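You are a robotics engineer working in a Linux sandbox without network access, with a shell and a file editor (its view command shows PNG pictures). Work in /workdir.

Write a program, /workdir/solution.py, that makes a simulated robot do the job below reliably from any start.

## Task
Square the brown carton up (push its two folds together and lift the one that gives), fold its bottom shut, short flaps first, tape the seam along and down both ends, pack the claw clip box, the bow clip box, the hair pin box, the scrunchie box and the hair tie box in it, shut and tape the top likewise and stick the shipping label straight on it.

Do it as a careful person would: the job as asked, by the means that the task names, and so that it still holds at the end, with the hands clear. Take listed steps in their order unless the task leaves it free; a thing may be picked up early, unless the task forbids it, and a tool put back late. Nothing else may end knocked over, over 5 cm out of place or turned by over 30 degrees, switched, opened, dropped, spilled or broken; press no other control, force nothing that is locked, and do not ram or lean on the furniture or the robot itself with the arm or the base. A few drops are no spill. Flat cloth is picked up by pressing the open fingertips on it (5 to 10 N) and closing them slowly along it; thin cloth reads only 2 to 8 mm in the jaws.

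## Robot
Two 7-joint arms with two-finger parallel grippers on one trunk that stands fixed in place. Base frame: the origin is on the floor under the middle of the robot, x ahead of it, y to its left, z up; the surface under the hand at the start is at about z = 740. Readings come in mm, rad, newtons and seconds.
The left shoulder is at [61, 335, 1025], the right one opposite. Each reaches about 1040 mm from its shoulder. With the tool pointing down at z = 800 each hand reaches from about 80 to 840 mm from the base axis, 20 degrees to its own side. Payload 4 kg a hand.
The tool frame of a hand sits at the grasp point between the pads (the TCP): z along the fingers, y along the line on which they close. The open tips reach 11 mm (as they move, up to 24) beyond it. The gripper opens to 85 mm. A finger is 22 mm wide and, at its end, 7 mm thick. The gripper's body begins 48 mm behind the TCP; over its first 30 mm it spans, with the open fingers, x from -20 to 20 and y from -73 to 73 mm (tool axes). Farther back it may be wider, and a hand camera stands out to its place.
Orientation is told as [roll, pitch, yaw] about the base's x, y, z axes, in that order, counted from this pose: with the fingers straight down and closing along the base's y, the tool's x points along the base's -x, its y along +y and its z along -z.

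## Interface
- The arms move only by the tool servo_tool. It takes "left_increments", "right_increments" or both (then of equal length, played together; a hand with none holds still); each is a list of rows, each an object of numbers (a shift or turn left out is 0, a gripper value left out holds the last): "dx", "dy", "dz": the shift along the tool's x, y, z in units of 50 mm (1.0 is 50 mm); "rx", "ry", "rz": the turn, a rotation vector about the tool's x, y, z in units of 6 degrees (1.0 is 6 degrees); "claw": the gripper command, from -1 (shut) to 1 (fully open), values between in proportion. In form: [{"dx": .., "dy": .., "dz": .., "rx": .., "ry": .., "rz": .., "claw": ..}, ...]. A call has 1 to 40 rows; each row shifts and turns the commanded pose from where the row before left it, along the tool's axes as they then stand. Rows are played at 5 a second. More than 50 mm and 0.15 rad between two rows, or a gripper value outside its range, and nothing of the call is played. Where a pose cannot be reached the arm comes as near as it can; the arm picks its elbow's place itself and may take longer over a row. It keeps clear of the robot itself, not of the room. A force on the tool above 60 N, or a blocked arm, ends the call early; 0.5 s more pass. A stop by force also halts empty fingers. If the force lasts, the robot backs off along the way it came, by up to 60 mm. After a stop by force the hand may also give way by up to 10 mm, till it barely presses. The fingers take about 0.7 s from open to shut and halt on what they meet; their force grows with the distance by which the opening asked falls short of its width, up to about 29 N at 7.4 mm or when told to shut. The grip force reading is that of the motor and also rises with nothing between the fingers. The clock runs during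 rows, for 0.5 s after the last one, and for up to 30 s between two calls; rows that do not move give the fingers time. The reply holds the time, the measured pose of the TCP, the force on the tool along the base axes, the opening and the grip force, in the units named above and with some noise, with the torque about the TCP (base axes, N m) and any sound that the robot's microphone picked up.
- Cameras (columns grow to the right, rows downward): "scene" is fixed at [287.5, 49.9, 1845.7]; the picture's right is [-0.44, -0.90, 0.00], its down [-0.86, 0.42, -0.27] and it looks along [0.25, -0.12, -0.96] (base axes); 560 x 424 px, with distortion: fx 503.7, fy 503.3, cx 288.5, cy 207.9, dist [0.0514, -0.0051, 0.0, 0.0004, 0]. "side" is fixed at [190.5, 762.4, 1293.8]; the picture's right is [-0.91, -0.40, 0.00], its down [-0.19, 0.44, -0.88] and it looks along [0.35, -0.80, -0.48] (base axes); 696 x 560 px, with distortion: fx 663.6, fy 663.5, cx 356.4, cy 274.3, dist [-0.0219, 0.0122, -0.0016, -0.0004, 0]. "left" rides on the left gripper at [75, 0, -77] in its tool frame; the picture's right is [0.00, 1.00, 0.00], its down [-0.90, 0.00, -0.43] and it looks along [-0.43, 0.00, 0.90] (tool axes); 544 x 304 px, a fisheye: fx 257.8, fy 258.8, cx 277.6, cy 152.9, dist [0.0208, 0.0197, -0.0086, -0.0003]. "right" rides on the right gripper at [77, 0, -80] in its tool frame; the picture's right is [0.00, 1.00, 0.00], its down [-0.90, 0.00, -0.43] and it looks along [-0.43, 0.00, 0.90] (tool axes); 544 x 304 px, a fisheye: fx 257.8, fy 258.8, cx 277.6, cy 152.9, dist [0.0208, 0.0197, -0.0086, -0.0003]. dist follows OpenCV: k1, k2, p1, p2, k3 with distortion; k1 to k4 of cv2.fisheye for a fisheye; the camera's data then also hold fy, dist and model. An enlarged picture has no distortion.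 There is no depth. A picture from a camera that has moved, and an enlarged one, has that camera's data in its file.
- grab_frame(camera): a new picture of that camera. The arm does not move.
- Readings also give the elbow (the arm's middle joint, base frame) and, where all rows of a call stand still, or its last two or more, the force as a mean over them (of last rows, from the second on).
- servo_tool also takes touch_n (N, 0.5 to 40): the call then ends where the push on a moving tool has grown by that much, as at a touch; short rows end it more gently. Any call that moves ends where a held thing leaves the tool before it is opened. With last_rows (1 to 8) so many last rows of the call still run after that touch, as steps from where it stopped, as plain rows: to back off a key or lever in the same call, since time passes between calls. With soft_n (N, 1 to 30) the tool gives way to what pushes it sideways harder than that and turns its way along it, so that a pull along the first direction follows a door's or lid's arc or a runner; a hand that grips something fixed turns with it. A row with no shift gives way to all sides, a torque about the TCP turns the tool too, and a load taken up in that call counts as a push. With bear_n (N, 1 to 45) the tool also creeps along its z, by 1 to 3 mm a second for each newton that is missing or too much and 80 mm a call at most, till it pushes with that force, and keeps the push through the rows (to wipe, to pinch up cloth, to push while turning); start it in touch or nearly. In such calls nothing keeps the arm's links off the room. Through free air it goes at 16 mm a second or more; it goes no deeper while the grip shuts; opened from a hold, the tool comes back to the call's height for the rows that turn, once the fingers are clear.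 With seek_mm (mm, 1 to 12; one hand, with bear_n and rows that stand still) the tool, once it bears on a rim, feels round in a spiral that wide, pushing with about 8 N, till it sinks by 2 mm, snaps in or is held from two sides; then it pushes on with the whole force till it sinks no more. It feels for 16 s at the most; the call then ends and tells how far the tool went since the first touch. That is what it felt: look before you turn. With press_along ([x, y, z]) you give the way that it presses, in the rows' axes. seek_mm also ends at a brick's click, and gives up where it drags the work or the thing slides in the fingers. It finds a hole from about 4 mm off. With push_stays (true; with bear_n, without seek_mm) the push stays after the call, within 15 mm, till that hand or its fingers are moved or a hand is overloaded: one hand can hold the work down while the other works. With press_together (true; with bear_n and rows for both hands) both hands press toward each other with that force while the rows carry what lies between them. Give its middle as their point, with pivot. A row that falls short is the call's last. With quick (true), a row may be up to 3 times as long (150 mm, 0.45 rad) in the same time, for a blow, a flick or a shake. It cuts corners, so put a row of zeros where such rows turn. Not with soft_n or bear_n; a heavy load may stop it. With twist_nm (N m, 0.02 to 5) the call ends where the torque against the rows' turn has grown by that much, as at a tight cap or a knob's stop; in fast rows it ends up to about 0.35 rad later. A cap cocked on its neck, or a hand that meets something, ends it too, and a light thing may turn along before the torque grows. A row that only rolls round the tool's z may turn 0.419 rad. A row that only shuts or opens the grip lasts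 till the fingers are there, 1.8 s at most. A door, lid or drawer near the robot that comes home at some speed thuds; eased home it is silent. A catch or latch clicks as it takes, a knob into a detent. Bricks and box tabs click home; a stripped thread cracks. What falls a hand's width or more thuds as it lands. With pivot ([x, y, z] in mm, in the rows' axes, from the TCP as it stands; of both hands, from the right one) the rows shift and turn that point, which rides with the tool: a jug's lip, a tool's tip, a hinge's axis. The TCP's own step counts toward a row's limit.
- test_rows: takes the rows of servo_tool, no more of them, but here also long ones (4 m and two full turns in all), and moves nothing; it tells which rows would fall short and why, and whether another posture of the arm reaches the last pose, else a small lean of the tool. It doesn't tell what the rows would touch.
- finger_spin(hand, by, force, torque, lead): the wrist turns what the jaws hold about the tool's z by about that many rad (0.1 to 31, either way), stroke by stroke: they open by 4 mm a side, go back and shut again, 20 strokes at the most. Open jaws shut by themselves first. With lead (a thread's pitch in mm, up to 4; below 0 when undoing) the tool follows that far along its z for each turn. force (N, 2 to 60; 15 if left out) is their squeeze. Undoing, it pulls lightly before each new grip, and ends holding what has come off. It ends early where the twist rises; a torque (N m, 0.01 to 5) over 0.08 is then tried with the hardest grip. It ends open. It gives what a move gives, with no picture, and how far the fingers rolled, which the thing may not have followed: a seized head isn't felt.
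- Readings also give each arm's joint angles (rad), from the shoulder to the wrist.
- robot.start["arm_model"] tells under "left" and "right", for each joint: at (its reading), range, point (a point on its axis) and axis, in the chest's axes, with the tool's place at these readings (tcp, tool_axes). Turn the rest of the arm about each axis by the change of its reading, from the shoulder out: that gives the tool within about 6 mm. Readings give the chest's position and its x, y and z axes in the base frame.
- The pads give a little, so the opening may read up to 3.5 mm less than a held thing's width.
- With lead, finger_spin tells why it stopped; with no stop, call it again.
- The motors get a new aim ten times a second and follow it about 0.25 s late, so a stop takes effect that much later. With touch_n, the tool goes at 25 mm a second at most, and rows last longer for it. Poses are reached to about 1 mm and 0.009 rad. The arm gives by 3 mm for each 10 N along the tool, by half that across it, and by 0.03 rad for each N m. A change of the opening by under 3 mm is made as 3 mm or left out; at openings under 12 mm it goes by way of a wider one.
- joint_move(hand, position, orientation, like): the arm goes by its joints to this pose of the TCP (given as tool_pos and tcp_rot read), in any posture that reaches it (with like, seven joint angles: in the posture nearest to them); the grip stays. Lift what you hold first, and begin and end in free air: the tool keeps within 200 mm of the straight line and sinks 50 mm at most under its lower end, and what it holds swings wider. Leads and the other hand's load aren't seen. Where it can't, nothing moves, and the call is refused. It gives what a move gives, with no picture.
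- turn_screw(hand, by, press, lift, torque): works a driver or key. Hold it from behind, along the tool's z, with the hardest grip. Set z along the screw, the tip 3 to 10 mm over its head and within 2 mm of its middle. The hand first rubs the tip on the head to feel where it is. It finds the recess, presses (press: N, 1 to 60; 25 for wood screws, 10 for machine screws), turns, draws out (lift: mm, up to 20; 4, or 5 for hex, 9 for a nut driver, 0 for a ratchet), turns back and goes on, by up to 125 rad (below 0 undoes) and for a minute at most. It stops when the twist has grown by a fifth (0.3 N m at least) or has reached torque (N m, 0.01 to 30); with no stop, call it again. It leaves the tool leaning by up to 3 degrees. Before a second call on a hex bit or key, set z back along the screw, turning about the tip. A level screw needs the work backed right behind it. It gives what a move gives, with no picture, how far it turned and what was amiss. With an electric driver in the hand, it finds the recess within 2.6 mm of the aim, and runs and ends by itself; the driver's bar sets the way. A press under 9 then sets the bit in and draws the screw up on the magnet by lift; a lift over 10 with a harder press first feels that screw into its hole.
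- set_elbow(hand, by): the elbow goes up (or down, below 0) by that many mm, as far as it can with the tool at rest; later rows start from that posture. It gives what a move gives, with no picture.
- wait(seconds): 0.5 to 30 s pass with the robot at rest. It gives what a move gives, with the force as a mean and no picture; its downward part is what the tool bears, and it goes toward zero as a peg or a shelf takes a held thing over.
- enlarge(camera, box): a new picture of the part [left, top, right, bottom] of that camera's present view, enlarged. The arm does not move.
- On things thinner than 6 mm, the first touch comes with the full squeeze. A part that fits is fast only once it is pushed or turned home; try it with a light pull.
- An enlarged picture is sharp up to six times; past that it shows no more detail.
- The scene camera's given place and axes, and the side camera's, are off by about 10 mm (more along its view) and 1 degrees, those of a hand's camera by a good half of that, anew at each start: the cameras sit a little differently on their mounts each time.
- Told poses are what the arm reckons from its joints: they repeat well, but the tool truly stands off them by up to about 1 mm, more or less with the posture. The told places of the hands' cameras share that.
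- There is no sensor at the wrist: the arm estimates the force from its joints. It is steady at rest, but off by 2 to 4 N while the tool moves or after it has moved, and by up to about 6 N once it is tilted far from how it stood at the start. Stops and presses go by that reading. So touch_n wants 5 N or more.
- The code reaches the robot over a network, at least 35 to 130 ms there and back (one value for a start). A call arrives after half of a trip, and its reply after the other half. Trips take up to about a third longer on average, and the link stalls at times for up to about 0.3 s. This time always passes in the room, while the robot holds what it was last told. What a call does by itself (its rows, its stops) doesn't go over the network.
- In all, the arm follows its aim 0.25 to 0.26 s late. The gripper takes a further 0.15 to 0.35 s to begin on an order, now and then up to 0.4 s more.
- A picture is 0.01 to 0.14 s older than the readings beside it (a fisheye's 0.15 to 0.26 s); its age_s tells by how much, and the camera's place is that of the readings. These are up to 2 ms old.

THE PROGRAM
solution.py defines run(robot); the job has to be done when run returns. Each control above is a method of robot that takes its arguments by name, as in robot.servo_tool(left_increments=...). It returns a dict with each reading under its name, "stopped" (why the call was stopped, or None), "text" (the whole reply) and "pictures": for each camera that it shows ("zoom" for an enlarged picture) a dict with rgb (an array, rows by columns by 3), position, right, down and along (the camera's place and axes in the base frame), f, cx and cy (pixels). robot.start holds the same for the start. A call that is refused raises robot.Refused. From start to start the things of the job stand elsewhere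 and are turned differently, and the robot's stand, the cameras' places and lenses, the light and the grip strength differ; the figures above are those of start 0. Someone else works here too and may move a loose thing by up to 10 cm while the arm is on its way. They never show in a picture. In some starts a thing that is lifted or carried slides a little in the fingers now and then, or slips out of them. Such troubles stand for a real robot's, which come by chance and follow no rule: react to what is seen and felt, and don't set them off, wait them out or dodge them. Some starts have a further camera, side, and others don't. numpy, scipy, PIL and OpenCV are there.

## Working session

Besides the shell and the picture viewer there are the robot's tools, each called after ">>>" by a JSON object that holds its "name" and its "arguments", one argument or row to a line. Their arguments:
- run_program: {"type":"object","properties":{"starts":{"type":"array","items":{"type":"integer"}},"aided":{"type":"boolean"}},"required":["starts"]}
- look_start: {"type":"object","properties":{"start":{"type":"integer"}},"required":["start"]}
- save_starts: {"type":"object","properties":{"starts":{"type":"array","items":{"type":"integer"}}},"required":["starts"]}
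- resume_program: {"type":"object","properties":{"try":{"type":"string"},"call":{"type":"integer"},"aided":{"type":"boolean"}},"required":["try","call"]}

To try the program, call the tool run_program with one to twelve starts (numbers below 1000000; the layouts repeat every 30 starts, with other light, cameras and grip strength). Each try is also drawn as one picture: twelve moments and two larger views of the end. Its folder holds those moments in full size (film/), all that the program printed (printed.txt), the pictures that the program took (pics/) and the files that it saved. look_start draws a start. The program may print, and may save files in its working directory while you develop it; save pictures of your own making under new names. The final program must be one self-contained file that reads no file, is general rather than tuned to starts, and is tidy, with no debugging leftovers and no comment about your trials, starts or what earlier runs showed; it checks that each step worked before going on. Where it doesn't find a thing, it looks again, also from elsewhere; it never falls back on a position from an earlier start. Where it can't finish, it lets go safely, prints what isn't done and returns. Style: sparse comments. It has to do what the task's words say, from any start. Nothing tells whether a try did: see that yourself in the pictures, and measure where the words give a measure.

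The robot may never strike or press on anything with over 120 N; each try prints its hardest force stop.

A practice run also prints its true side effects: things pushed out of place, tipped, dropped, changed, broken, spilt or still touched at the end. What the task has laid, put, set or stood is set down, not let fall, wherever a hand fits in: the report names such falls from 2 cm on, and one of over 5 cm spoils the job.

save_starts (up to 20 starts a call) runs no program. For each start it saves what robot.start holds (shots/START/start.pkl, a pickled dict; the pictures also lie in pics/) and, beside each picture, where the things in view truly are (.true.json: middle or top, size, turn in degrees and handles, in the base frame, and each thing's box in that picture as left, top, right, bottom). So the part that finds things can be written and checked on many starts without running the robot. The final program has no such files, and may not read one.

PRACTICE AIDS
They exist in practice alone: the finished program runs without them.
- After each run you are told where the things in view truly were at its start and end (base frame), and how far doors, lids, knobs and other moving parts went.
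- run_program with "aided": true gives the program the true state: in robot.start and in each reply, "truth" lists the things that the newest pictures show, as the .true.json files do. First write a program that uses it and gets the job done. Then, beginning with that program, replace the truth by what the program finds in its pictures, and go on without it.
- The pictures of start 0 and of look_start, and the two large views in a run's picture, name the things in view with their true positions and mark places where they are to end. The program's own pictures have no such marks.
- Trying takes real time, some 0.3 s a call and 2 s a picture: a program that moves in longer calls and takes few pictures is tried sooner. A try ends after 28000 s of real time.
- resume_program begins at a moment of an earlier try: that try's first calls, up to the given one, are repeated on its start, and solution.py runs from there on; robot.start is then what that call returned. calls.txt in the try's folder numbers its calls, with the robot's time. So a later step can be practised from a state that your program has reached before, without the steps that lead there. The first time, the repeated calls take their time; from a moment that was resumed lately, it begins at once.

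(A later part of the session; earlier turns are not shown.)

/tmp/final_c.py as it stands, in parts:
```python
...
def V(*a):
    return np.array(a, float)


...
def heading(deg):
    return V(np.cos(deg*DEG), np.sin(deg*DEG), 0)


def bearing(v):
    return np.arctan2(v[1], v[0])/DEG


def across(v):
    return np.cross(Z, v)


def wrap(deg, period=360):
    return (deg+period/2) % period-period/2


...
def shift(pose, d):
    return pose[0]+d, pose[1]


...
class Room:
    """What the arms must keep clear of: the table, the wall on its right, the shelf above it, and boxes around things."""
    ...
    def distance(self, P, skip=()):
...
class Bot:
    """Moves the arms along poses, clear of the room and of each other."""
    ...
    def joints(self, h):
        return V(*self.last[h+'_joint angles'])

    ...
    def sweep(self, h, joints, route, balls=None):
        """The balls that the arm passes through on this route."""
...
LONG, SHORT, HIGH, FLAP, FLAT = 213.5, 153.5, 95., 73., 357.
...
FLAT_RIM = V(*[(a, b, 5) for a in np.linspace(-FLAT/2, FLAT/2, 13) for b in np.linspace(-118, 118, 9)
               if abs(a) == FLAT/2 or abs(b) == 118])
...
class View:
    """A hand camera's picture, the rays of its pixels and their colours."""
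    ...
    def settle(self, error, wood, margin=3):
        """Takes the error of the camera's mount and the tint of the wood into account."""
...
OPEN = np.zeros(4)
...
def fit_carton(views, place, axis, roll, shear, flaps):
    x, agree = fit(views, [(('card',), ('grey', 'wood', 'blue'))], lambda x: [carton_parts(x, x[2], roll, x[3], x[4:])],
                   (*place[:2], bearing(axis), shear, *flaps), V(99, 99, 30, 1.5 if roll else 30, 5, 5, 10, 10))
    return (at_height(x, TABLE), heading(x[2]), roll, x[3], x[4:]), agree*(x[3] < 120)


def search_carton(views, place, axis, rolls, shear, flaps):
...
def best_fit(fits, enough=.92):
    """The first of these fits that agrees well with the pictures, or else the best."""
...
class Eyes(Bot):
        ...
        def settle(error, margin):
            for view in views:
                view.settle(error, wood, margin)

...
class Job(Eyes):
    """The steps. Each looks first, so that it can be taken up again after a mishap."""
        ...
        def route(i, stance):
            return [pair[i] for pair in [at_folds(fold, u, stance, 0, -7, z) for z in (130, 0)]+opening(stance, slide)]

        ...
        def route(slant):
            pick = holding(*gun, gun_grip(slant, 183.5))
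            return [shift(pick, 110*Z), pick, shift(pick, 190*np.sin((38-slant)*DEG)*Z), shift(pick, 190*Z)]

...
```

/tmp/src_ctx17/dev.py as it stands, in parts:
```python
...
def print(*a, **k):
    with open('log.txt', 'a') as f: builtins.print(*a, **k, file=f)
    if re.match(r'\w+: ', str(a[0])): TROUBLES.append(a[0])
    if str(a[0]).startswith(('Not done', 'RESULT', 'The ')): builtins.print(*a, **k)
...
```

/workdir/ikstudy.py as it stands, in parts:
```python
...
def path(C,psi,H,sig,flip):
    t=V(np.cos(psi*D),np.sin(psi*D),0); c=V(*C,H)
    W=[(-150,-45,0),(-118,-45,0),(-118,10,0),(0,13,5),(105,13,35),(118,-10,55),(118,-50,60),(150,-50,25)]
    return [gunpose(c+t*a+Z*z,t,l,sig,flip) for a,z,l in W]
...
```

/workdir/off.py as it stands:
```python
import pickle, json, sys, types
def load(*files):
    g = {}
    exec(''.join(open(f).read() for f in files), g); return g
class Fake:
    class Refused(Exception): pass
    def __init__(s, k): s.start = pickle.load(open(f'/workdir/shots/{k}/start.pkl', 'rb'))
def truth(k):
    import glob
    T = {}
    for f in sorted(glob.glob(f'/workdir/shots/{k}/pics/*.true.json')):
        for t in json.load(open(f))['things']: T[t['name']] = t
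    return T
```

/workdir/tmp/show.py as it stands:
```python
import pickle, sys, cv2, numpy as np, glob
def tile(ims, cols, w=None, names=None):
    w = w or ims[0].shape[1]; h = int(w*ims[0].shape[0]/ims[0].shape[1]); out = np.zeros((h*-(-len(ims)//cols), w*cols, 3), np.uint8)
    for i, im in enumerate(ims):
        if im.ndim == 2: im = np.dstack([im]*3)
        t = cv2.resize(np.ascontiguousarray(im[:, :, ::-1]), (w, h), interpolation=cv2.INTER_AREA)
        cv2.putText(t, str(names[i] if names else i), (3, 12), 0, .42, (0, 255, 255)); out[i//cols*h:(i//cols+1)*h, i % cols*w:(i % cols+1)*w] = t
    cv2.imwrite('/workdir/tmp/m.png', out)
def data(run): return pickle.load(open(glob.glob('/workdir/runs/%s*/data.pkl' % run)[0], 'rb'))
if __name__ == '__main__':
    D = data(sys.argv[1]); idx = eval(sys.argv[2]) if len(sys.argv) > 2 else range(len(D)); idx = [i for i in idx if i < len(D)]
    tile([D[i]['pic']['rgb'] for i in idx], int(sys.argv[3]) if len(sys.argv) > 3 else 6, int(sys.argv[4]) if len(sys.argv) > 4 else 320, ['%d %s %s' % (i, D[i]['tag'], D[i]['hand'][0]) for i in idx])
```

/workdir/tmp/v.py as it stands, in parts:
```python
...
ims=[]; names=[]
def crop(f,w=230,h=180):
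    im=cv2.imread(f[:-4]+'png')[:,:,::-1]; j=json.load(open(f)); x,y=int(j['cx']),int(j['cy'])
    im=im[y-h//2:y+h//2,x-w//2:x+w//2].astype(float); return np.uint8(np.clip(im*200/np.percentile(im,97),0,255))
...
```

```bash
cd /workdir && grep -n "def carton_parts" -A95 src/shapes.py
```

```text
12:def carton_parts(place, yaw, roll, shear, flaps):
13-    """Flaps holds the angles of the short and the long pair on the side that is being worked on."""
14-    side, walls, parts = V(np.cos(shear*DEG), 0, np.sin(shear*DEG)), [], []
15-    bottom, top = (flaps, OPEN) if roll < 180 else (OPEN+90, flaps)
16-    for k, sign in enumerate((-1, 1, -1, 1)):
17-        along, half, hinge, out, middle = (side, 75, 41.7, np.cross(Y, side), 105*X) if k < 2 else (X, 105, 45.5, Z, 75*side)
18-        out, middle = sign*out, sign*(middle+1.75*out)
19-        walls.append(middle+cuboid((2*half+1.7, 2*hinge, 3.5)) @ V(along, Y, out))
20-        for end, angle in ((-Y, bottom[k]*DEG), (Y, top[k]*DEG)):
21-            c, s = np.cos(angle), np.sin(angle)
22-            parts.append(middle+hinge*end+block((3-half, half-3), (0, 75.7), (-1.75, 1.75)) @ V(along, c*end-s*out, s*end+c*out))
23-    height = {90: 121, 270: 47.5}.get(roll, 3.5+75*side[2])
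24-    R = turn(Z, yaw) @ turn(X, -roll)
25-    return [at_height(place, TABLE+height)+part @ R.T for part in [np.concatenate(walls)]+parts]
26-
27-
28-def fit_carton(views, place, axis, roll, shear, flaps):
29-    x, agree = fit(views, [(('card',), ('grey', 'wood', 'blue'))], lambda x: [carton_parts(x, x[2], roll, x[3], x[4:])],
30-                   (*place[:2], bearing(axis), shear, *flaps), V(99, 99, 30, 1.5 if roll else 30, 5, 5, 10, 10))
31-    return (at_height(x, TABLE), heading(x[2]), roll, x[3], x[4:]), agree*(x[3] < 120)
32-
33-
34-def search_carton(views, place, axis, rolls, shear, flaps):
35-    yield fit_carton(views, place, axis, rolls[0], shear, flaps)
36-    _, middle, yaw, _ = largest(views, TABLE+1.2*shear, 'card')
37-    for roll in dict.fromkeys(rolls):
38-        shapes = [(angle, OPEN) for angle in (2, 35, 65, 88)] if roll == 0 else [(88, OPEN)]
39-        if roll % 180:
40-            shapes += [(88, V(90, 90, angle, angle)) for angle in (0, 50, 90)]
41-            shapes.sort(key=lambda shape: norm(shape[1]-flaps))
42-        for shape in shapes:
43-            for turned in (0, wrap(yaw-bearing(axis), 90)):
44-                yield fit_carton(views, middle, turn(Z, turned) @ axis, roll, *shape)
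45-
46-
47-def fit_mount(views):
48-    """Finds how a camera sits on its mount, and the flat carton with it, from the carton's outline."""
49-
50-    def remounted(x, view, parts):
51-        p, R = view.mounted(x[3:])
52-        return [view.place+(part-p) @ R @ view.axes.T for part in parts]
53-
54-    _, middle, yaw, _ = largest(views, TABLE, 'card')
55-    return fit(views, [(('card',), ANY)], lambda x: [carton_parts(x, x[2], 0, 2, OPEN)],
56-               (*middle[:2], wrap(yaw+90, 180)-90, *[0]*6), V(99, 99, 30, 8, 8, 12, .8, .8, .8), remounted)
57-
58-
59-def fit_body(views, layers, parts, pose, spread=ON_TABLE, axes=np.eye(3), pivot=0*X):
60-    """Spread tells how far the body's pivot may shift along these axes, and how far the body may turn about them."""
61-
62-    def moved(x):
63-        R = Rotation.from_rotvec(axes @ x[3:]*DEG).as_matrix() @ pose[1]
64-        return pose[0]+axes @ x[:3]+(pose[1]-R) @ pivot, R
65-
66-    def model(x):
67-        p, R = moved(x)
68-        return [[p+part @ R.T for part in layer] for layer in parts]
69-
70-    x, agree = fit(views, layers, model, np.zeros(6), spread)
71-    return moved(x), agree
72-
73-
74-def fit_box(views, name, pose, spread=ON_TABLE):
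75-    return fit_body(views, [((name,), ANY)], [[cuboid(BOXES[name])]], pose, spread)
76-
77-
78-def fit_label(views, pose, axes=np.eye(3)):
79-    return fit_body(views, [(('white',), ('wood', 'card'))], [[cuboid((100, 70, .2))]], pose, ON_TABLE, axes)
80-
81-
82-GUN_HANDLE, GUN_ROLL = block((-294, -165), (19, 41), (-15, 15)), drum(-102, 56, 54.3, (-25, 25))
83-GUN_NOSE = np.r_[drum(0, 0, 12.5, (-25, 25)), block([-102], (2, 4), (-25, 25))]
84-# How the gun can come to lie: its turn about the handle, the rise of its nose, and the handle's height.
85-GUN_LIES = (0, 0, 29), (180, 6, 21), (-90, -25, 131), (-90, 20, 34), (90, 6, 17)
86-
87-
88-def fit_gun(views, pose, ground=('wood',), **freedom):
89-    """The roll's outside is glossy and may mirror the ground, so it need not show its colour."""
90-    facing = unit(views[0].place-pose[0]-pose[1] @ GUN_ROLL.mean(0)) @ pose[1][:, 2]
91-    hub, face = [drum(-102, 56, radius, [25.3*np.sign(facing)]) for radius in (37.6, 54.3)]
92-    parts = [[GUN_HANDLE, hub], [GUN_HANDLE, face]] if abs(facing) > .5 else [[GUN_HANDLE], [GUN_HANDLE, GUN_ROLL, GUN_NOSE]]
93-    layers = (('blue',), (*ground, 'tape')), ((), ground), (('blue', 'tape'), ())
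94-    return fit_body(views, layers, parts+[[GUN_HANDLE, GUN_ROLL, GUN_NOSE]], pose, **freedom)
95-
96-
97-def best_fit(fits, enough=.92):
98-    """The first of these fits that agrees well with the pictures, or else the best."""
99-    best = None, 0
100-    with suppress(Failed):
101-        for found in fits:
102-            best = max(best, found, key=lambda pair: pair[1])
103-            if best[1] > enough:
104-                break
105-    return best
106-
107-
```

```bash
cd /workdir && for f in runs/0[6-9]*/log.txt; do n=$(grep -v " jm " $f | grep -A1 "^set_creases" | grep -c "shear 1\?[0-9] "); [ $n -gt 0 ] && echo $f $n; done
cat > tmp/d1.py <<'EOF'
import sys, pickle, json, glob; sys.path.insert(0,'/workdir')
from off import *
G=load(*[f'src/{f}.py' for f in 'core geo vision shapes'.split()]); globals().update(G)
np.set_printoptions(precision=1, suppress=True, linewidth=200)
S=pickle.loads(pickle.load(open('runs/102_start452/states.pkl','rb'))[3][1]); mount=S['job']['mount']
D=pickle.load(open('runs/102_start452/data.pkl','rb'))
rel={}
for d in D:
    p,R=d['pose']; c=d['pic']; C=np.column_stack([c[k] for k in ('right','down','along')]); rel[d['hand']]=((c['position']-p)@R, R.T@C)
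def view(name,gap,run='101_start452'):
    h=name.split('_')[1]; c=json.load(open(f'runs/{run}/pics/{name}.json')); c['rgb']=cv2.imread(f'runs/{run}/pics/{name}.png')[:,:,::-1]; c['position']=V(*c['position'])
    C=np.column_stack([c[k] for k in ('right','down','along')]); R=C@rel[h][1].T; p=c['position']-R@rel[h][0]
    v=View(c,(p,R),gap); v.settle(*mount[h]); return v
if __name__=='__main__':
    st=(V(330,-30,740),heading(-80),0,88,OPEN)
    for a,b in (('146_left','157_right'),('176_left','185_right'),('204_left','210_right'),('264_left','272_right'),('286_left','296_right'),('306_left','317_right'),('328_left','338_right'),('349_left','359_right'),('389_left','399_right'),('410_left','418_right')):
        v=view(a,85); st,ag=best_fit(search_carton([v],st[0],st[1],(0,),st[3],st[4]),.86)
        w=view(b,0); s2,a2=fit_carton([w],*st); s3,a3=fit_carton([w,v],*st)
        print(a,st[0][:2],'%.0f %.0f'%(bearing(st[1]),st[3]),st[4],'%.2f'%ag,'|',(s2[0]-st[0])[:2],'%.0f %.0f %.2f'%(bearing(s2[1]),s2[3],a2),'|',(s3[0]-st[0])[:2],'%.0f %.0f %.2f'%(bearing(s3[1]),s3[3],a3))
    st=(V(473,-79,740),heading(-120),90,88,OPEN)
    for a in ('537_left','555_left','563_left','794_left'):
        st,ag=fit_carton([view(a,85)],*st); print(a,st[0][:2],st[3],st[4],ag)
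EOF
python3 tmp/d1.py
```

```text
runs/070_start88/log.txt 6
runs/070_start92/log.txt 8
146_left [332.9 -92.6] -79 32 [1.  1.5 9.  1.5] 0.96 | [ 5.3 -5.2] -81 21 0.95 | [ 6.5 -6.6] -80 24 0.91
176_left [341.6 -97.7] -81 19 [ 0.9  2.1  1.9 -0.4] 0.96 | [ 7.4 -3.3] -83 18 0.95 | [ 3.8 -2.6] -83 17 0.93
204_left [ 351.3 -101.3] -84 17 [1.  1.7 0.4 2. ] 0.97 | [-2.5  1.3] -84 18 0.95 | [-0.8  0.9] -84 17 0.97
264_left [336.5 -86.2] -79 33 [ 0.9  3.5 11.2  0.9] 0.96 | [ 4.7 -3.1] -81 25 0.96 | [ 5.5 -4.4] -80 27 0.94
286_left [326.5 -21.2] -78 80 [-0.6  1.9 14.8  2.5] 0.88 | [16.3  1.3] -79 76 0.91 | [4. 0.] -79 79 0.86
306_left [333.1 -22.6] -78 77 [-0.7  0.5  9.2  2.6] 0.89 | [17.1 -3.1] -79 77 0.91 | [ 4.1 -2.4] -79 77 0.87
328_left [340.2 -24.8] -78 75 [ 0.2 -2.   0.8  6.8] 0.89 | [15.1  4.3] -76 70 0.91 | [1.9 3.9] -78 69 0.89
349_left [345.4 -25.9] -77 72 [-0.  -1.3  2.5  9. ] 0.89 | [17.9  4.1] -76 67 0.90 | [ 3.5 -1.8] -77 69 0.89
389_left [358.  -26.6] -78 65 [ 0.6 -2.3 -0.1  9. ] 0.89 | [4.4 1.3] -78 60 0.88 | [ 2.  -1.7] -78 62 0.89
410_left [362.6 -27.2] -79 61 [ 1.  -2.7 -1.7  9.4] 0.89 | [ 1.8 -0. ] -80 58 0.89 | [ 2.  -1.6] -80 59 0.89
537_left [470.5 -81.7] 89.01386244477192 [-1.7 -1.   0.3  8.6] 0.8982794717933893
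555_left [470.2 -82.2] 87.79974267377534 [1.3 1.9 1.3 8.1] 0.9078458959565443
563_left [470.4 -81.6] 87.51322849049559 [2.  1.5 1.2 8. ] 0.9082095879876153
794_left [472.2 -82.1] 87.80824417199379 [1.8 1.6 1.1 7.8] 0.9134926328201167
```

```bash
cd /workdir && cat sim.py; cat src/see_sim.py; grep -h -v " jm " runs/0[789]*/log.txt | grep "see_carton.*roll 90 " | grep -o "flaps \[-\?[0-9],-\?[0-9],[-0-9]*,[-0-9]*\]" | sed 's/.*\[//; s/\]//' | awk -F, '{m=$3>$4?$3:$4; print m}' | sort -n | uniq -c | tr '\n' ';'
```

```text
"""Kinematic dry run of the job on the 30 layouts: python3 sim.py [layouts]"""
import sys, os; os.environ['OMP_NUM_THREADS'] = '1'
from off import *
import numpy as np, io, contextlib, traceback
A = pickle.load(open('/workdir/tmp/layouts.pkl', 'rb'))
def go(k):
    S = None
    if isinstance(k, str):
        import glob
        r, n = k.split(':'); d = glob.glob(f'/workdir/runs/{r}*')[0]; S = pickle.loads(pickle.load(open(d+'/states.pkl', 'rb'))[int(n)][1]); k = int(d.split('start')[1]) % 30
    open('/tmp/job%d.py' % k, 'w').write(open('src/job.py').read().replace('span() < flat-4', 'True'))
    G = load('src/core.py', 'src/geo.py', 'src/vision.py', 'src/shapes.py', 'src/see.py', 'src/see_sim.py', '/tmp/job%d.py' % k, 'src/explain.py'); globals().update(G)
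    G.update(TRUTH=A[k], LAYOUT=A[k]['edges'], REAL=False, SAG=int(os.environ.get('SAG', 0)))
    OUT = []; log = []; where = ['']
    class Sim(Fake):
        def __init__(s):
            super().__init__(k); s.arm = {h: Arm(s.start, h) for h in HANDS}; s.q = {h: V(*s.start[h+'_joint angles']) for h in HANDS}
            b = Bot(s); s.cmd = dict(b.aim); s.gaps = dict(left=85, right=85); s.n = 0; s.jumps = 0
        def reply(s, text=''):
            s.n += 1; r = dict(text=text+'\nheard: rip snap', stopped=None, pictures=dict(left=0, right=0))
            for h in HANDS:
                p, R = s.cmd[h]; r.update({h+'_tool_pos': p, h+'_tcp_rot': Rotation.from_matrix(R @ DOWN.T).as_euler('xyz'), h+'_joint angles': s.q[h], h+'_finger_gap': s.gaps[h], h+'_wrist_force': Z*0})
            return r
        def servo_tool(s, **a):
            for h in HANDS:
                for row in a.get(h+'_increments', ()):
                    p, R = s.cmd[h]; d = V(row['dx'], row['dy'], row['dz'])*50; w = V(row['rx'], row['ry'], row['rz'])*6*DEG
                    assert norm(d) < 50 and norm(w) < .15
                    s.cmd[h] = p+R @ d, R @ Rotation.from_rotvec(w).as_matrix(); Q, miss = s.arm[h].solve(s.q[h][None], s.cmd[h], 3); s.q[h] = Q[0]
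                    if 'claw' in row: s.gaps[h] = (row['claw']+1)*42.5+3 if row['claw'] > -1 else 22
                    if miss[0] > .006:
                        if not any(l[0] == 'MISS' and l[1] == where[0].split('/')[-1] for l in log): log.append(('MISS', where[0].split('/')[-1], h[0], '%.3f' % miss[0], [f.line[:50] for f in traceback.extract_stack() if f.name == 'run_tape'], [f.lineno for f in traceback.extract_stack() if f.name == 'run_tape'], s.q[h].round(1), (s.cmd[h][0]-J.place).round()))
                        continue
                    B, r = s.arm[h].balls(Q); m = min((J.room.distance(B[0, :5])-r[:5]).min(), (J.room.distance(B[0, 5:7], ('carton',))-r[5:7]).min())
                    o = HANDS[h == 'left']; B2, r2 = s.arm[o].balls(s.q[o][None]); dd = norm(B[0][:, None]-B2[0])-r[:, None]-r2; dd[7:, 7:] += 25
                    if dd.min() < -12 and 'park270' not in where[0].split('/')[-1]:
                        old = [l for l in log if l[0] == 'ARMS' and l[1] == where[0].split('/')[-1]]
                        if not old or old[0][2] > dd.min():
                            for l in old: log.remove(l)
                            log.append(('ARMS', where[0].split('/')[-1], int(dd.min()), h[0], *np.unravel_index(dd.argmin(), dd.shape), [f.name for f in traceback.extract_stack()][-7:-4], s.cmd['left'][0].astype(int), s.cmd['right'][0].astype(int)))
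                    if m < -3 and not any(l[0] == 'HIT' and l[1] == where[0].split('/')[-1] for l in log): log.append(('HIT', where[0].split('/')[-1], h[0], int(m)))
            return s.reply()
        def joint_move(s, hand, position, orientation, like):
            if len(J.arm[hand].load) and like[5]*s.q[hand][5] < 0: log.append(('FLIP', where[0].split('/')[-1], '%.1f' % s.q[hand][5], '%.1f' % like[5]))
            s.q[hand] = V(*like); s.cmd[hand] = V(*position), Rotation.from_euler('xyz', orientation).as_matrix() @ DOWN; s.jumps += 1; return s.reply()
        def set_elbow(s, hand, by):
            arm = s.arm[hand]; q = s.q[hand][None]
            for _ in range(25):
                c = [arm.solve(q+d*V(0, 0, .05, 0, 0, 0, 0), s.cmd[hand], 3) for d in (1, -1)]
                c = [x[0] for x in c if x[1][0] < 1e-3]+[q]; q = max(c, key=lambda Q: arm.balls(Q)[0][0, 1, 2])
            s.q[hand] = q[0]; return s.reply()
        def wait(s, seconds): return s.reply()
        def grab_frame(s, camera): return s.reply()
    st = Bot.stage
    def stage(self, h, *a, **kw):
        where[0] = '/'.join(f.name for f in traceback.extract_stack()[:-1] if f.name not in ('attempt', 'work', 'go', '<module>', 'worker', 'mapstar', 'stage', 'stage_both', '<listcomp>') and f.filename == '<string>')+str(self.roll)
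        why = lambda: explain(self, h, a[0], a[2] if len(a) > 2 else ('carton',), kw.get('alone', len(a) > 3 and a[3]))
        w = where[0]
        try: m = st(self, h, *a, **kw)
        except Failed:
            if sum(f.name == 'stage' for f in traceback.extract_stack()) > 1: raise
            log.append(('/'.join(w.split('/')[-2:]), h[0], 'X', why())); Q, m = self.postures(h, a[0], ('carton',), True)
            self.jump(h, Q[m.argmax()]); return 0
        if m < int(os.environ.get('LIM', 8)): log.append((w.split('/')[-1], h[0], int(m), why()))
        return m
    Bot.stage = stage; Arm.bend = 0
    def attempt(self, step, *args, times=1): return step(*args)
    Job.attempt = attempt
    s = Sim(); J = Job(s); end = 'ok'
    steps = J.steps()[:int(os.environ.get('LAST', 99))]
    if S:
        J.__dict__.update(S['job']); J.room.__dict__.update(S['room']); steps = J.steps()[int(n):int(n)+int(os.environ.get('N', 1))]; J.random = np.random.default_rng(int(os.environ.get('SEED', 0)))
        for h in HANDS: J.arm[h].__dict__.update(S['arm'][h]); s.arm[h].__dict__.update(S['arm'][h]); s.q[h] = J.joints(h); s.cmd[h] = J.aim[h]
    if os.environ.get('HOOK'): G.update(J=J, S=s, OUT=OUT); exec(open(os.environ['HOOK']).read(), G); steps = steps if S else J.steps()
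    try: [step[1](*step[2:]) for step in steps]
    except Failed as e: end = 'FAIL %s' % e
    if OUT: return "%d %s %s %s" % (k, end, " ".join(OUT), " ".join(":".join(map(str, l)) for l in log))
    return '%2d %s calls %d jumps %d spot %s %s' % (k, end, s.n, s.jumps, str(J.work_place()[0][:2])+' %.0f' % bearing(J.work_place()[1]), ' '.join(':'.join(map(str, l)) for l in log))
if __name__ == '__main__':
    from multiprocessing import Pool
    with Pool(2) as p:
        for r in p.imap(go, [a if ':' in a else int(a) for a in sys.argv[1:]] or range(30)): print(r, flush=True)

def fit_gun(views, pose, *a, **k): return pose, 1
def fit_box(views, name, pose, *a): return pose, 1
def fit_label(views, pose, *a): return pose, 1
def fit_carton(views, *a): return a, 1
def stands_out(*a): return V(1, 1)
def wood_tint(v): return 0
def fit_mount(v): c = TRUTH['brown carton']; return np.r_[(V(*c['centre'])+75*heading(c['yaw']))[:2], c['yaw'], np.zeros(6)], 1
def largest(v, z, name): return 0, V(*TRUTH['brown carton' if name == 'card' else name]['centre'])
def table_corners(v): return V(LAYOUT[0], LAYOUT[1], 0), 0
def find_leaflet(v): l = TRUTH['carton leaflet']; R = turn(Z, l['yaw']); return (at_height(l['centre'], TABLE)-96*R[:, 1], R), 1
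def find_tray(v): t = TRUTH['white order tray']; return at_height(t['centre'], 0), t['yaw']
def search_label(v): l = TRUTH['shipping label']; yield (V(*l['centre']), turn(Z, l['yaw']+90)), 1
def search_gun(v): g = TRUTH['blue tape gun']; G = turn(Z, g['yaw']); yield (at_height(g['handles'][0], GUN_AXIS)+G @ V(235, -30, 0), G), 1
def search_box(v, name, f): b = TRUTH[name]; yield (V(*b['centre']), turn(Z, b['yaw'])), 1
def search_carton(v, place, axis, rolls, shear, flaps): yield (place, axis, rolls[0], shear, flaps), 1
class NoView:
    def settle(s, *a): pass
    def within(s, *a): return s
class Eyes(Eyes):
    asked = ()
    def view(self, h): v = NoView(); v.pose = self.pose(h); return v
    def is_packed(self, name):
        self.see_carton('right'); self.asked += (name,); return self.asked.count(name) > 1
     13 0;    127 1;      6 2;
```

```bash
cd /workdir && cat src/explain.py; cat > tmp/hk.py <<'EOF'
_mr = Job.make_room
def mr(self):
    r = _mr(self); m = r[0]+FLAT/2*r[1]; OUT.append('place %s %.0f' % (m[:2].round(), bearing(r[1]))); return r
Job.make_room = mr
_sl = Job.slide_carton
def sl(self, *a):
    import sys; L = sys._getframe(1).f_locals; b = L['best']; s, y = L['shifts'][b:b+1], L['yaws'][b:b+1]
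    OUT.append('slide(m %.0f fing %.0f wr %.0f folds %.0f rim %.0f)' % (L['margin'][b], L['room'](L['fingers'], s, y)[0], L['room'](L['wrist'], s, y)[0], L['room_at_folds'](s, y)[0], L['room'](FLAT_RIM, s, y)[0])); return _sl(self, *a)
Job.slide_carton = sl
_stg = Bot.stage
def stg(self, h, route, *a, **k):
    import sys
    if sys._getframe(1).f_code.co_name == 'set_creases' and h == 'left':
        m = _stg(self, h, route, *a, **k); B = self.sweep(h, self.joints(h), [route[0], shift(route[0], -Z)]+route[1:]); pole = Room(); del pole.boxes['shelf']
        OUT.append('hold %.0f pole %.0f aside %.0f' % (m, (pole.distance(B[:, :3], ('table',))-B[:, 3]).min(), wrap(bearing(route[0][1][:, 2])-bearing(across(self.axis))))); return m
    return _stg(self, h, route, *a, **k)
Bot.stage = stg
EOF
time HOOK=tmp/hk.py LAST=2 python3 sim.py 2>&1 | cut -c1-250
```

```text
def explain(b, h, route, touch=('carton',), alone=False):
    Q, m = b.postures(h, route, touch, alone); q = Q[m.argmax()][None]; arm = b.arm[h]; worst = (1e9,)
    P = dense({h: route[0]}, {h: route}, 50, 10)[h]
    for k, pose in enumerate(P):
        q, miss = arm.solve(q, pose, 3); j = np.minimum(q-arm.low, arm.high-q)[0]*250; B, r = arm.balls(q); B = B[0]
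        c = [(j.min(), 'j%d' % (j.argmin()+1)), (100-miss[0]*2e4, 'miss')]
        for n in list(b.room.boxes)+['table', 'wall']:
            rm = Room(); rm.boxes = {n: b.room.boxes[n]} if n in b.room.boxes else {}; rm.wall = b.room.wall if n == 'wall' else -1e4
            d = rm.distance(B, () if n == 'table' else ('table',))-r; d[7] = 1e3; d[8:] += 15
            if n == 'table' or n.split()[0] in touch: d[8:] = 1e3
            if n.split()[0] in touch: d[5:] = 1e3
            c.append((d.min(), '%s/ball%d' % (n, d.argmin())))
        if len(b.reserved): c.append((min((norm(B[:7]-x[:3])-x[3]-r[:7]).min() for x in b.reserved), 'space/ball%d' % np.min([norm(B[:7]-x[:3])-x[3]-r[:7] for x in b.reserved], 0).argmin()))
        c.append((b.clearance(h, q, touch, alone)[0]+.1, 'self'))
        w = min(c)
        if w[0] < worst[0]-.1 and worst[0] > -15: worst = (w[0], w[1], '%d/%d' % (k, len(P)))
    return '[%.0f %s @%s]' % worst
Still running in the background as job /tmp/bash_jobs.1000/dc5562513c66 (pid 6919).
```

```bash
cd /workdir && top -b -n1 | head -12; kill -- -$(cat /tmp/bash_jobs.1000/dc5562513c66/pid); sleep 1; cat /tmp/bash_jobs.1000/dc5562513c66/stdout | tail -32; (time HOOK=tmp/hk.py LAST=2 timeout 120 python3 sim.py 2 1) 2>&1 | cut -c1-250
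```

```text
top - 11:53:38 up  4:01,  0 users,  load average: 2.11, 2.03, 1.45
Tasks: 86 total, 3 running, 83 sleep, 0 d-sleep, 0 stopped, 0 zombie
%Cpu(s): 72.3 us,  0.0 sy,  0.0 ni,  0.0 id,  0.0 wa,  0.0 hi,  0.0 si, 27.7 st 
MiB Mem :   3984.7 total,   3170.5 free,    631.4 used,    429.1 buff/cache     
MiB Swap:      0.0 total,      0.0 free,      0.0 used.   3353.3 avail Mem 

  PID USER      PR  NI    VIRT    RES    SHR S  %CPU  %MEM     TIME+ COMMAND
 6925 agent     20   0  443904 168992  43024 R  99.1   4.1  10:45.14 python3.13
 6926 agent     20   0  443904 168848  43020 R  49.5   4.1  10:58.43 python3.13
    1 root      10 -10   65560  13560   9968 S   0.0   0.3   1:41.88 process_a+
    2 root      20   0       0      0      0 S   0.0   0.0   0:00.00 kthreadd
    3 root      20   0       0      0      0 S   0.0   0.0   0:00.00 pool_work+

def explain(b, h, route, touch=('carton',), alone=False):
    Q, m = b.postures(h, route, touch, alone); q = Q[m.argmax()][None]; arm = b.arm[h]; worst = (1e9,)
    P = dense({h: route[0]}, {h: route}, 50, 10)[h]
    for k, pose in enumerate(P):
        q, miss = arm.solve(q, pose, 3); j = np.minimum(q-arm.low, arm.high-q)[0]*250; B, r = arm.balls(q); B = B[0]
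        c = [(j.min(), 'j%d' % (j.argmin()+1)), (100-miss[0]*2e4, 'miss')]
        for n in list(b.room.boxes)+['table', 'wall']:
            rm = Room(); rm.boxes = {n: b.room.boxes[n]} if n in b.room.boxes else {}; rm.wall = b.room.wall if n == 'wall' else -1e4
            d = rm.distance(B, () if n == 'table' else ('table',))-r; d[7] = 1e3; d[8:] += 15
            if n == 'table' or n.split()[0] in touch: d[8:] = 1e3
            if n.split()[0] in touch: d[5:] = 1e3
            c.append((d.min(), '%s/ball%d' % (n, d.argmin())))
        if len(b.reserved): c.append((min((norm(B[:7]-x[:3])-x[3]-r[:7]).min() for x in b.reserved), 'space/ball%d' % np.min([norm(B[:7]-x[:3])-x[3]-r[:7] for x in b.reserved], 0).argmin()))
        c.append((b.clearance(h, q, touch, alone)[0]+.1, 'self'))
        w = min(c)
        if w[0] < worst[0]-.1 and worst[0] > -15: worst = (w[0], w[1], '%d/%d' % (k, len(P)))
    return '[%.0f %s @%s]' % worst

real	2m0.020s
user	0m0.102s
sys	0m0.032s
```

```bash
cd /workdir && pkill -f sim.py; echo "_steps = J.steps()[:2]; J.steps = lambda: _steps" >> tmp/hk.py; (time HOOK=tmp/hk.py timeout 560 python3 sim.py > tmp/s.txt) 2>&1; cut -c1-250 tmp/s.txt
```

```text
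real	4m28.302s
user	5m57.758s
sys	0m1.117s
0 ok slide(m 7 fing 16 wr 138 folds 16 rim 13) place [ 464. -106.] -94 hold 52 pole 68 aside 0 
1 ok slide(m 7 fing 18 wr 71 folds 15 rim 25) place [ 389. -116.] -82 hold 25 pole 25 aside 0 
2 ok slide(m -5 fing 7 wr 61 folds 3 rim 11) place [398. -35.] -82 hold 27 pole 27 aside 0 
3 ok slide(m -2 fing 19 wr 166 folds 6 rim 4) place [ 490. -111.] -78 hold 54 pole 126 aside 0 
4 ok slide(m 13 fing 68 wr 149 folds 21 rim 49) place [ 479. -120.] -90 hold 62 pole 80 aside 0 
5 ok place [530. -47.] -95 hold 41 pole 137 aside 0 
6 ok slide(m 1 fing 12 wr 141 folds 9 rim 9) place [471. -98.] -90 hold 55 pole 64 aside 0 
7 ok place [461. -26.] -96 hold 33 pole 70 aside 0 
8 ok slide(m -4 fing 9 wr 142 folds 4 rim 3) place [480.   6.] -78 hold 61 pole 80 aside 0 
9 ok slide(m 19 fing 36 wr 85 folds 32 rim 22) place [415. -70.] -90 hold 14 pole 14 aside 0 
10 ok slide(m 10 fing 19 wr 81 folds 18 rim 14) place [411. -81.] -90 hold 11 pole 11 aside 0 
11 ok slide(m 13 fing 22 wr 232 folds 21 rim 52) place [562.   8.] -90 hold 55 pole 164 aside 0 
12 ok slide(m 13 fing 27 wr 211 folds 21 rim 31) place [ 533. -122.] -78 hold 71 pole 144 aside 0 
13 ok place [430. -58.] -98 hold 39 pole 39 aside 0 
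14 ok slide(m 20 fing 78 wr 122 folds 28 rim 50) place [452. -39.] -90 hold 52 pole 52 aside 0 
15 ok slide(m 8 fing 19 wr 70 folds 16 rim 49) place [ 395. -125.] -86 hold 17 pole 17 aside 0 
16 ok slide(m 12 fing 23 wr 117 folds 20 rim 42) place [447. -24.] -90 hold 27 pole 47 aside 0 
17 ok slide(m 6 fing 18 wr 124 folds 14 rim 9) place [454. -86.] -90 hold 53 pole 54 aside 0 
18 ok slide(m 5 fing 17 wr 169 folds 13 rim 45) place [499. -33.] -90 hold 47 pole 99 aside 0 
19 ok slide(m 11 fing 23 wr 273 folds 19 rim 32) place [ 603. -121.] -90 hold 63 pole 203 aside 0 
20 ok slide(m 1 fing 49 wr 236 folds 9 rim 67) place [ 566. -125.] -90 hold 57 pole 140 aside 0 
21 ok slide(m 2 fing 24 wr 166 folds 11 rim 11) place [496. -66.] -90 hold 47 pole 96 aside 0 
22 ok slide(m -4 fing 5 wr 130 folds 4 rim 15) place [460. -67.] -90 hold 48 pole 48 aside 0 
23 ok slide(m 1 fing 47 wr 148 folds 9 rim 64) place [ 478. -125.] -90 hold 61 pole 84 aside 0 
24 ok slide(m 15 fing 26 wr 122 folds 23 rim 39) place [452.  14.] -90 hold 15 pole 57 aside 0 
25 ok slide(m 1 fing 46 wr 242 folds 9 rim 32) place [ 555. -172.] -82 hold 72 pole 147 aside 0 
26 ok slide(m 13 fing 61 wr 200 folds 21 rim 60) place [ 524. -119.] -78 hold 58 pole 59 aside 0 
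27 ok slide(m 2 fing 27 wr 136 folds 10 rim 39) place [ 402. -164.] -78 hold 30 pole 83 aside 0 
28 ok slide(m 2 fing 10 wr 82 folds 10 rim 30) place [412.  14.] -90 hold 17 pole 17 aside 0 
29 ok place [581. -86.] -81 hold 36 pole 36 aside 0 
```

```bash
cd /workdir && cat tmp/v.py; python3 tmp/v.py 101
```

```text
import sys, glob, json, cv2, numpy as np; sys.path.insert(0,'tmp')
from show import tile
ims=[]; names=[]
def crop(f,w=230,h=180):
    im=cv2.imread(f[:-4]+'png')[:,:,::-1]; j=json.load(open(f)); x,y=int(j['cx']),int(j['cy'])
    im=im[y-h//2:y+h//2,x-w//2:x+w//2].astype(float); return np.uint8(np.clip(im*200/np.percentile(im,97),0,255))
for d in sorted(x for a in sys.argv[1:] for x in glob.glob('runs/%s*'%a)):
    F=sorted((f for f in glob.glob(d+'/pics/*.json') if 'true' not in f and ('left' in f or 'right' in f)), key=lambda f:int(f.split('/')[-1].split('_')[0])); J=[json.load(open(f)) for f in F]
    ends=[i for i,j in enumerate(J[:-1]) if all(abs(J[k]['along'][2]+.769)<.015 for k in (i,i+1)) and 'left' in F[i] and 'right' in F[i+1]]
    for z,tag in ((1058,'bottom'),(984,'top')):
        e=[i for i in ends if abs(J[i]['position'][2]-z)<10]
        for k,n in ((-1,'%s %s x%d'%(d[-3:],tag,len(e))),(0,''),(1,'')):
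            ims.append(crop(F[e[-1]+k]) if e else np.zeros((180,230,3),np.uint8)); names.append(n)
    ims.append(crop(F[-1])); names.append('end')
tile(ims,7,170,names)
```

View /workdir/tmp/m.png

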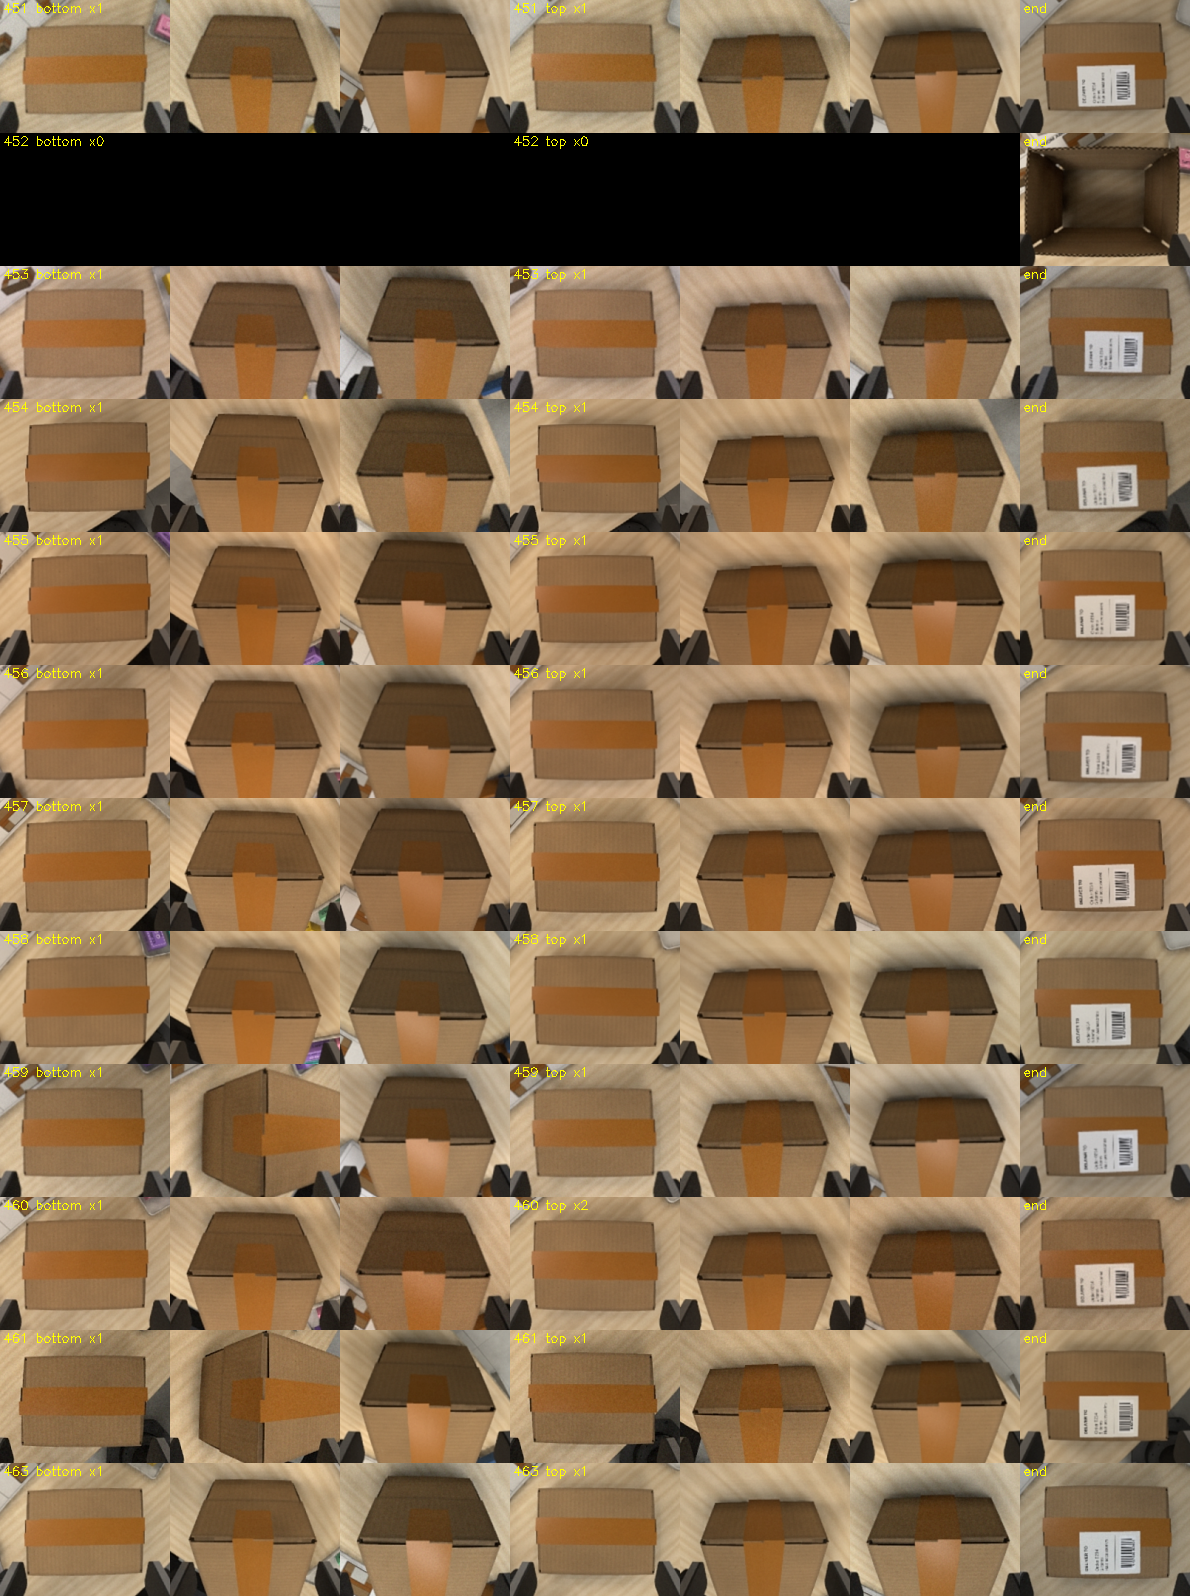

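```bash
cd /workdir && grep -n "def stands_out" -A12 src/shapes.py; cat > tmp/v460.py <<'EOF'
import sys; sys.argv=['v']
exec(open('tmp/v.py').read().split('for d in sorted')[0])
d='runs/101_start460'
F=sorted((f for f in glob.glob(d+'/pics/*.json') if 'true' not in f and ('left' in f or 'right' in f)), key=lambda f:int(f.split('/')[-1].split('_')[0])); J=[json.load(open(f)) for f in F]
ends=[i for i,j in enumerate(J[:-1]) if all(abs(J[k]['along'][2]+.769)<.015 for k in (i,i+1)) and 'left' in F[i] and 'right' in F[i+1]]
for e in ends:
    for k in (-1,0,1): ims.append(crop(F[e+k])); names.append(F[e+k].split('/')[-1])
tile(ims,3,420,names)
EOF
python3 tmp/v460.py
```

```text
159:def stands_out(view, spots, aside):
160-    """How much the colour at each spot differs from that on both sides of it."""
161-
162-    def colour(steps):
163-        around = spots[:, None]+np.outer(steps, aside)
164-        return np.stack([view.sample(image, around).mean(1) for image in (view.tint.real, view.tint.imag, view.light)], 1)
165-
166-    middle = colour(np.arange(-8, 9, 2))
167-    return np.minimum(*[norm(middle-colour(side*np.arange(42, 59, 2))) for side in (1, -1)])
```

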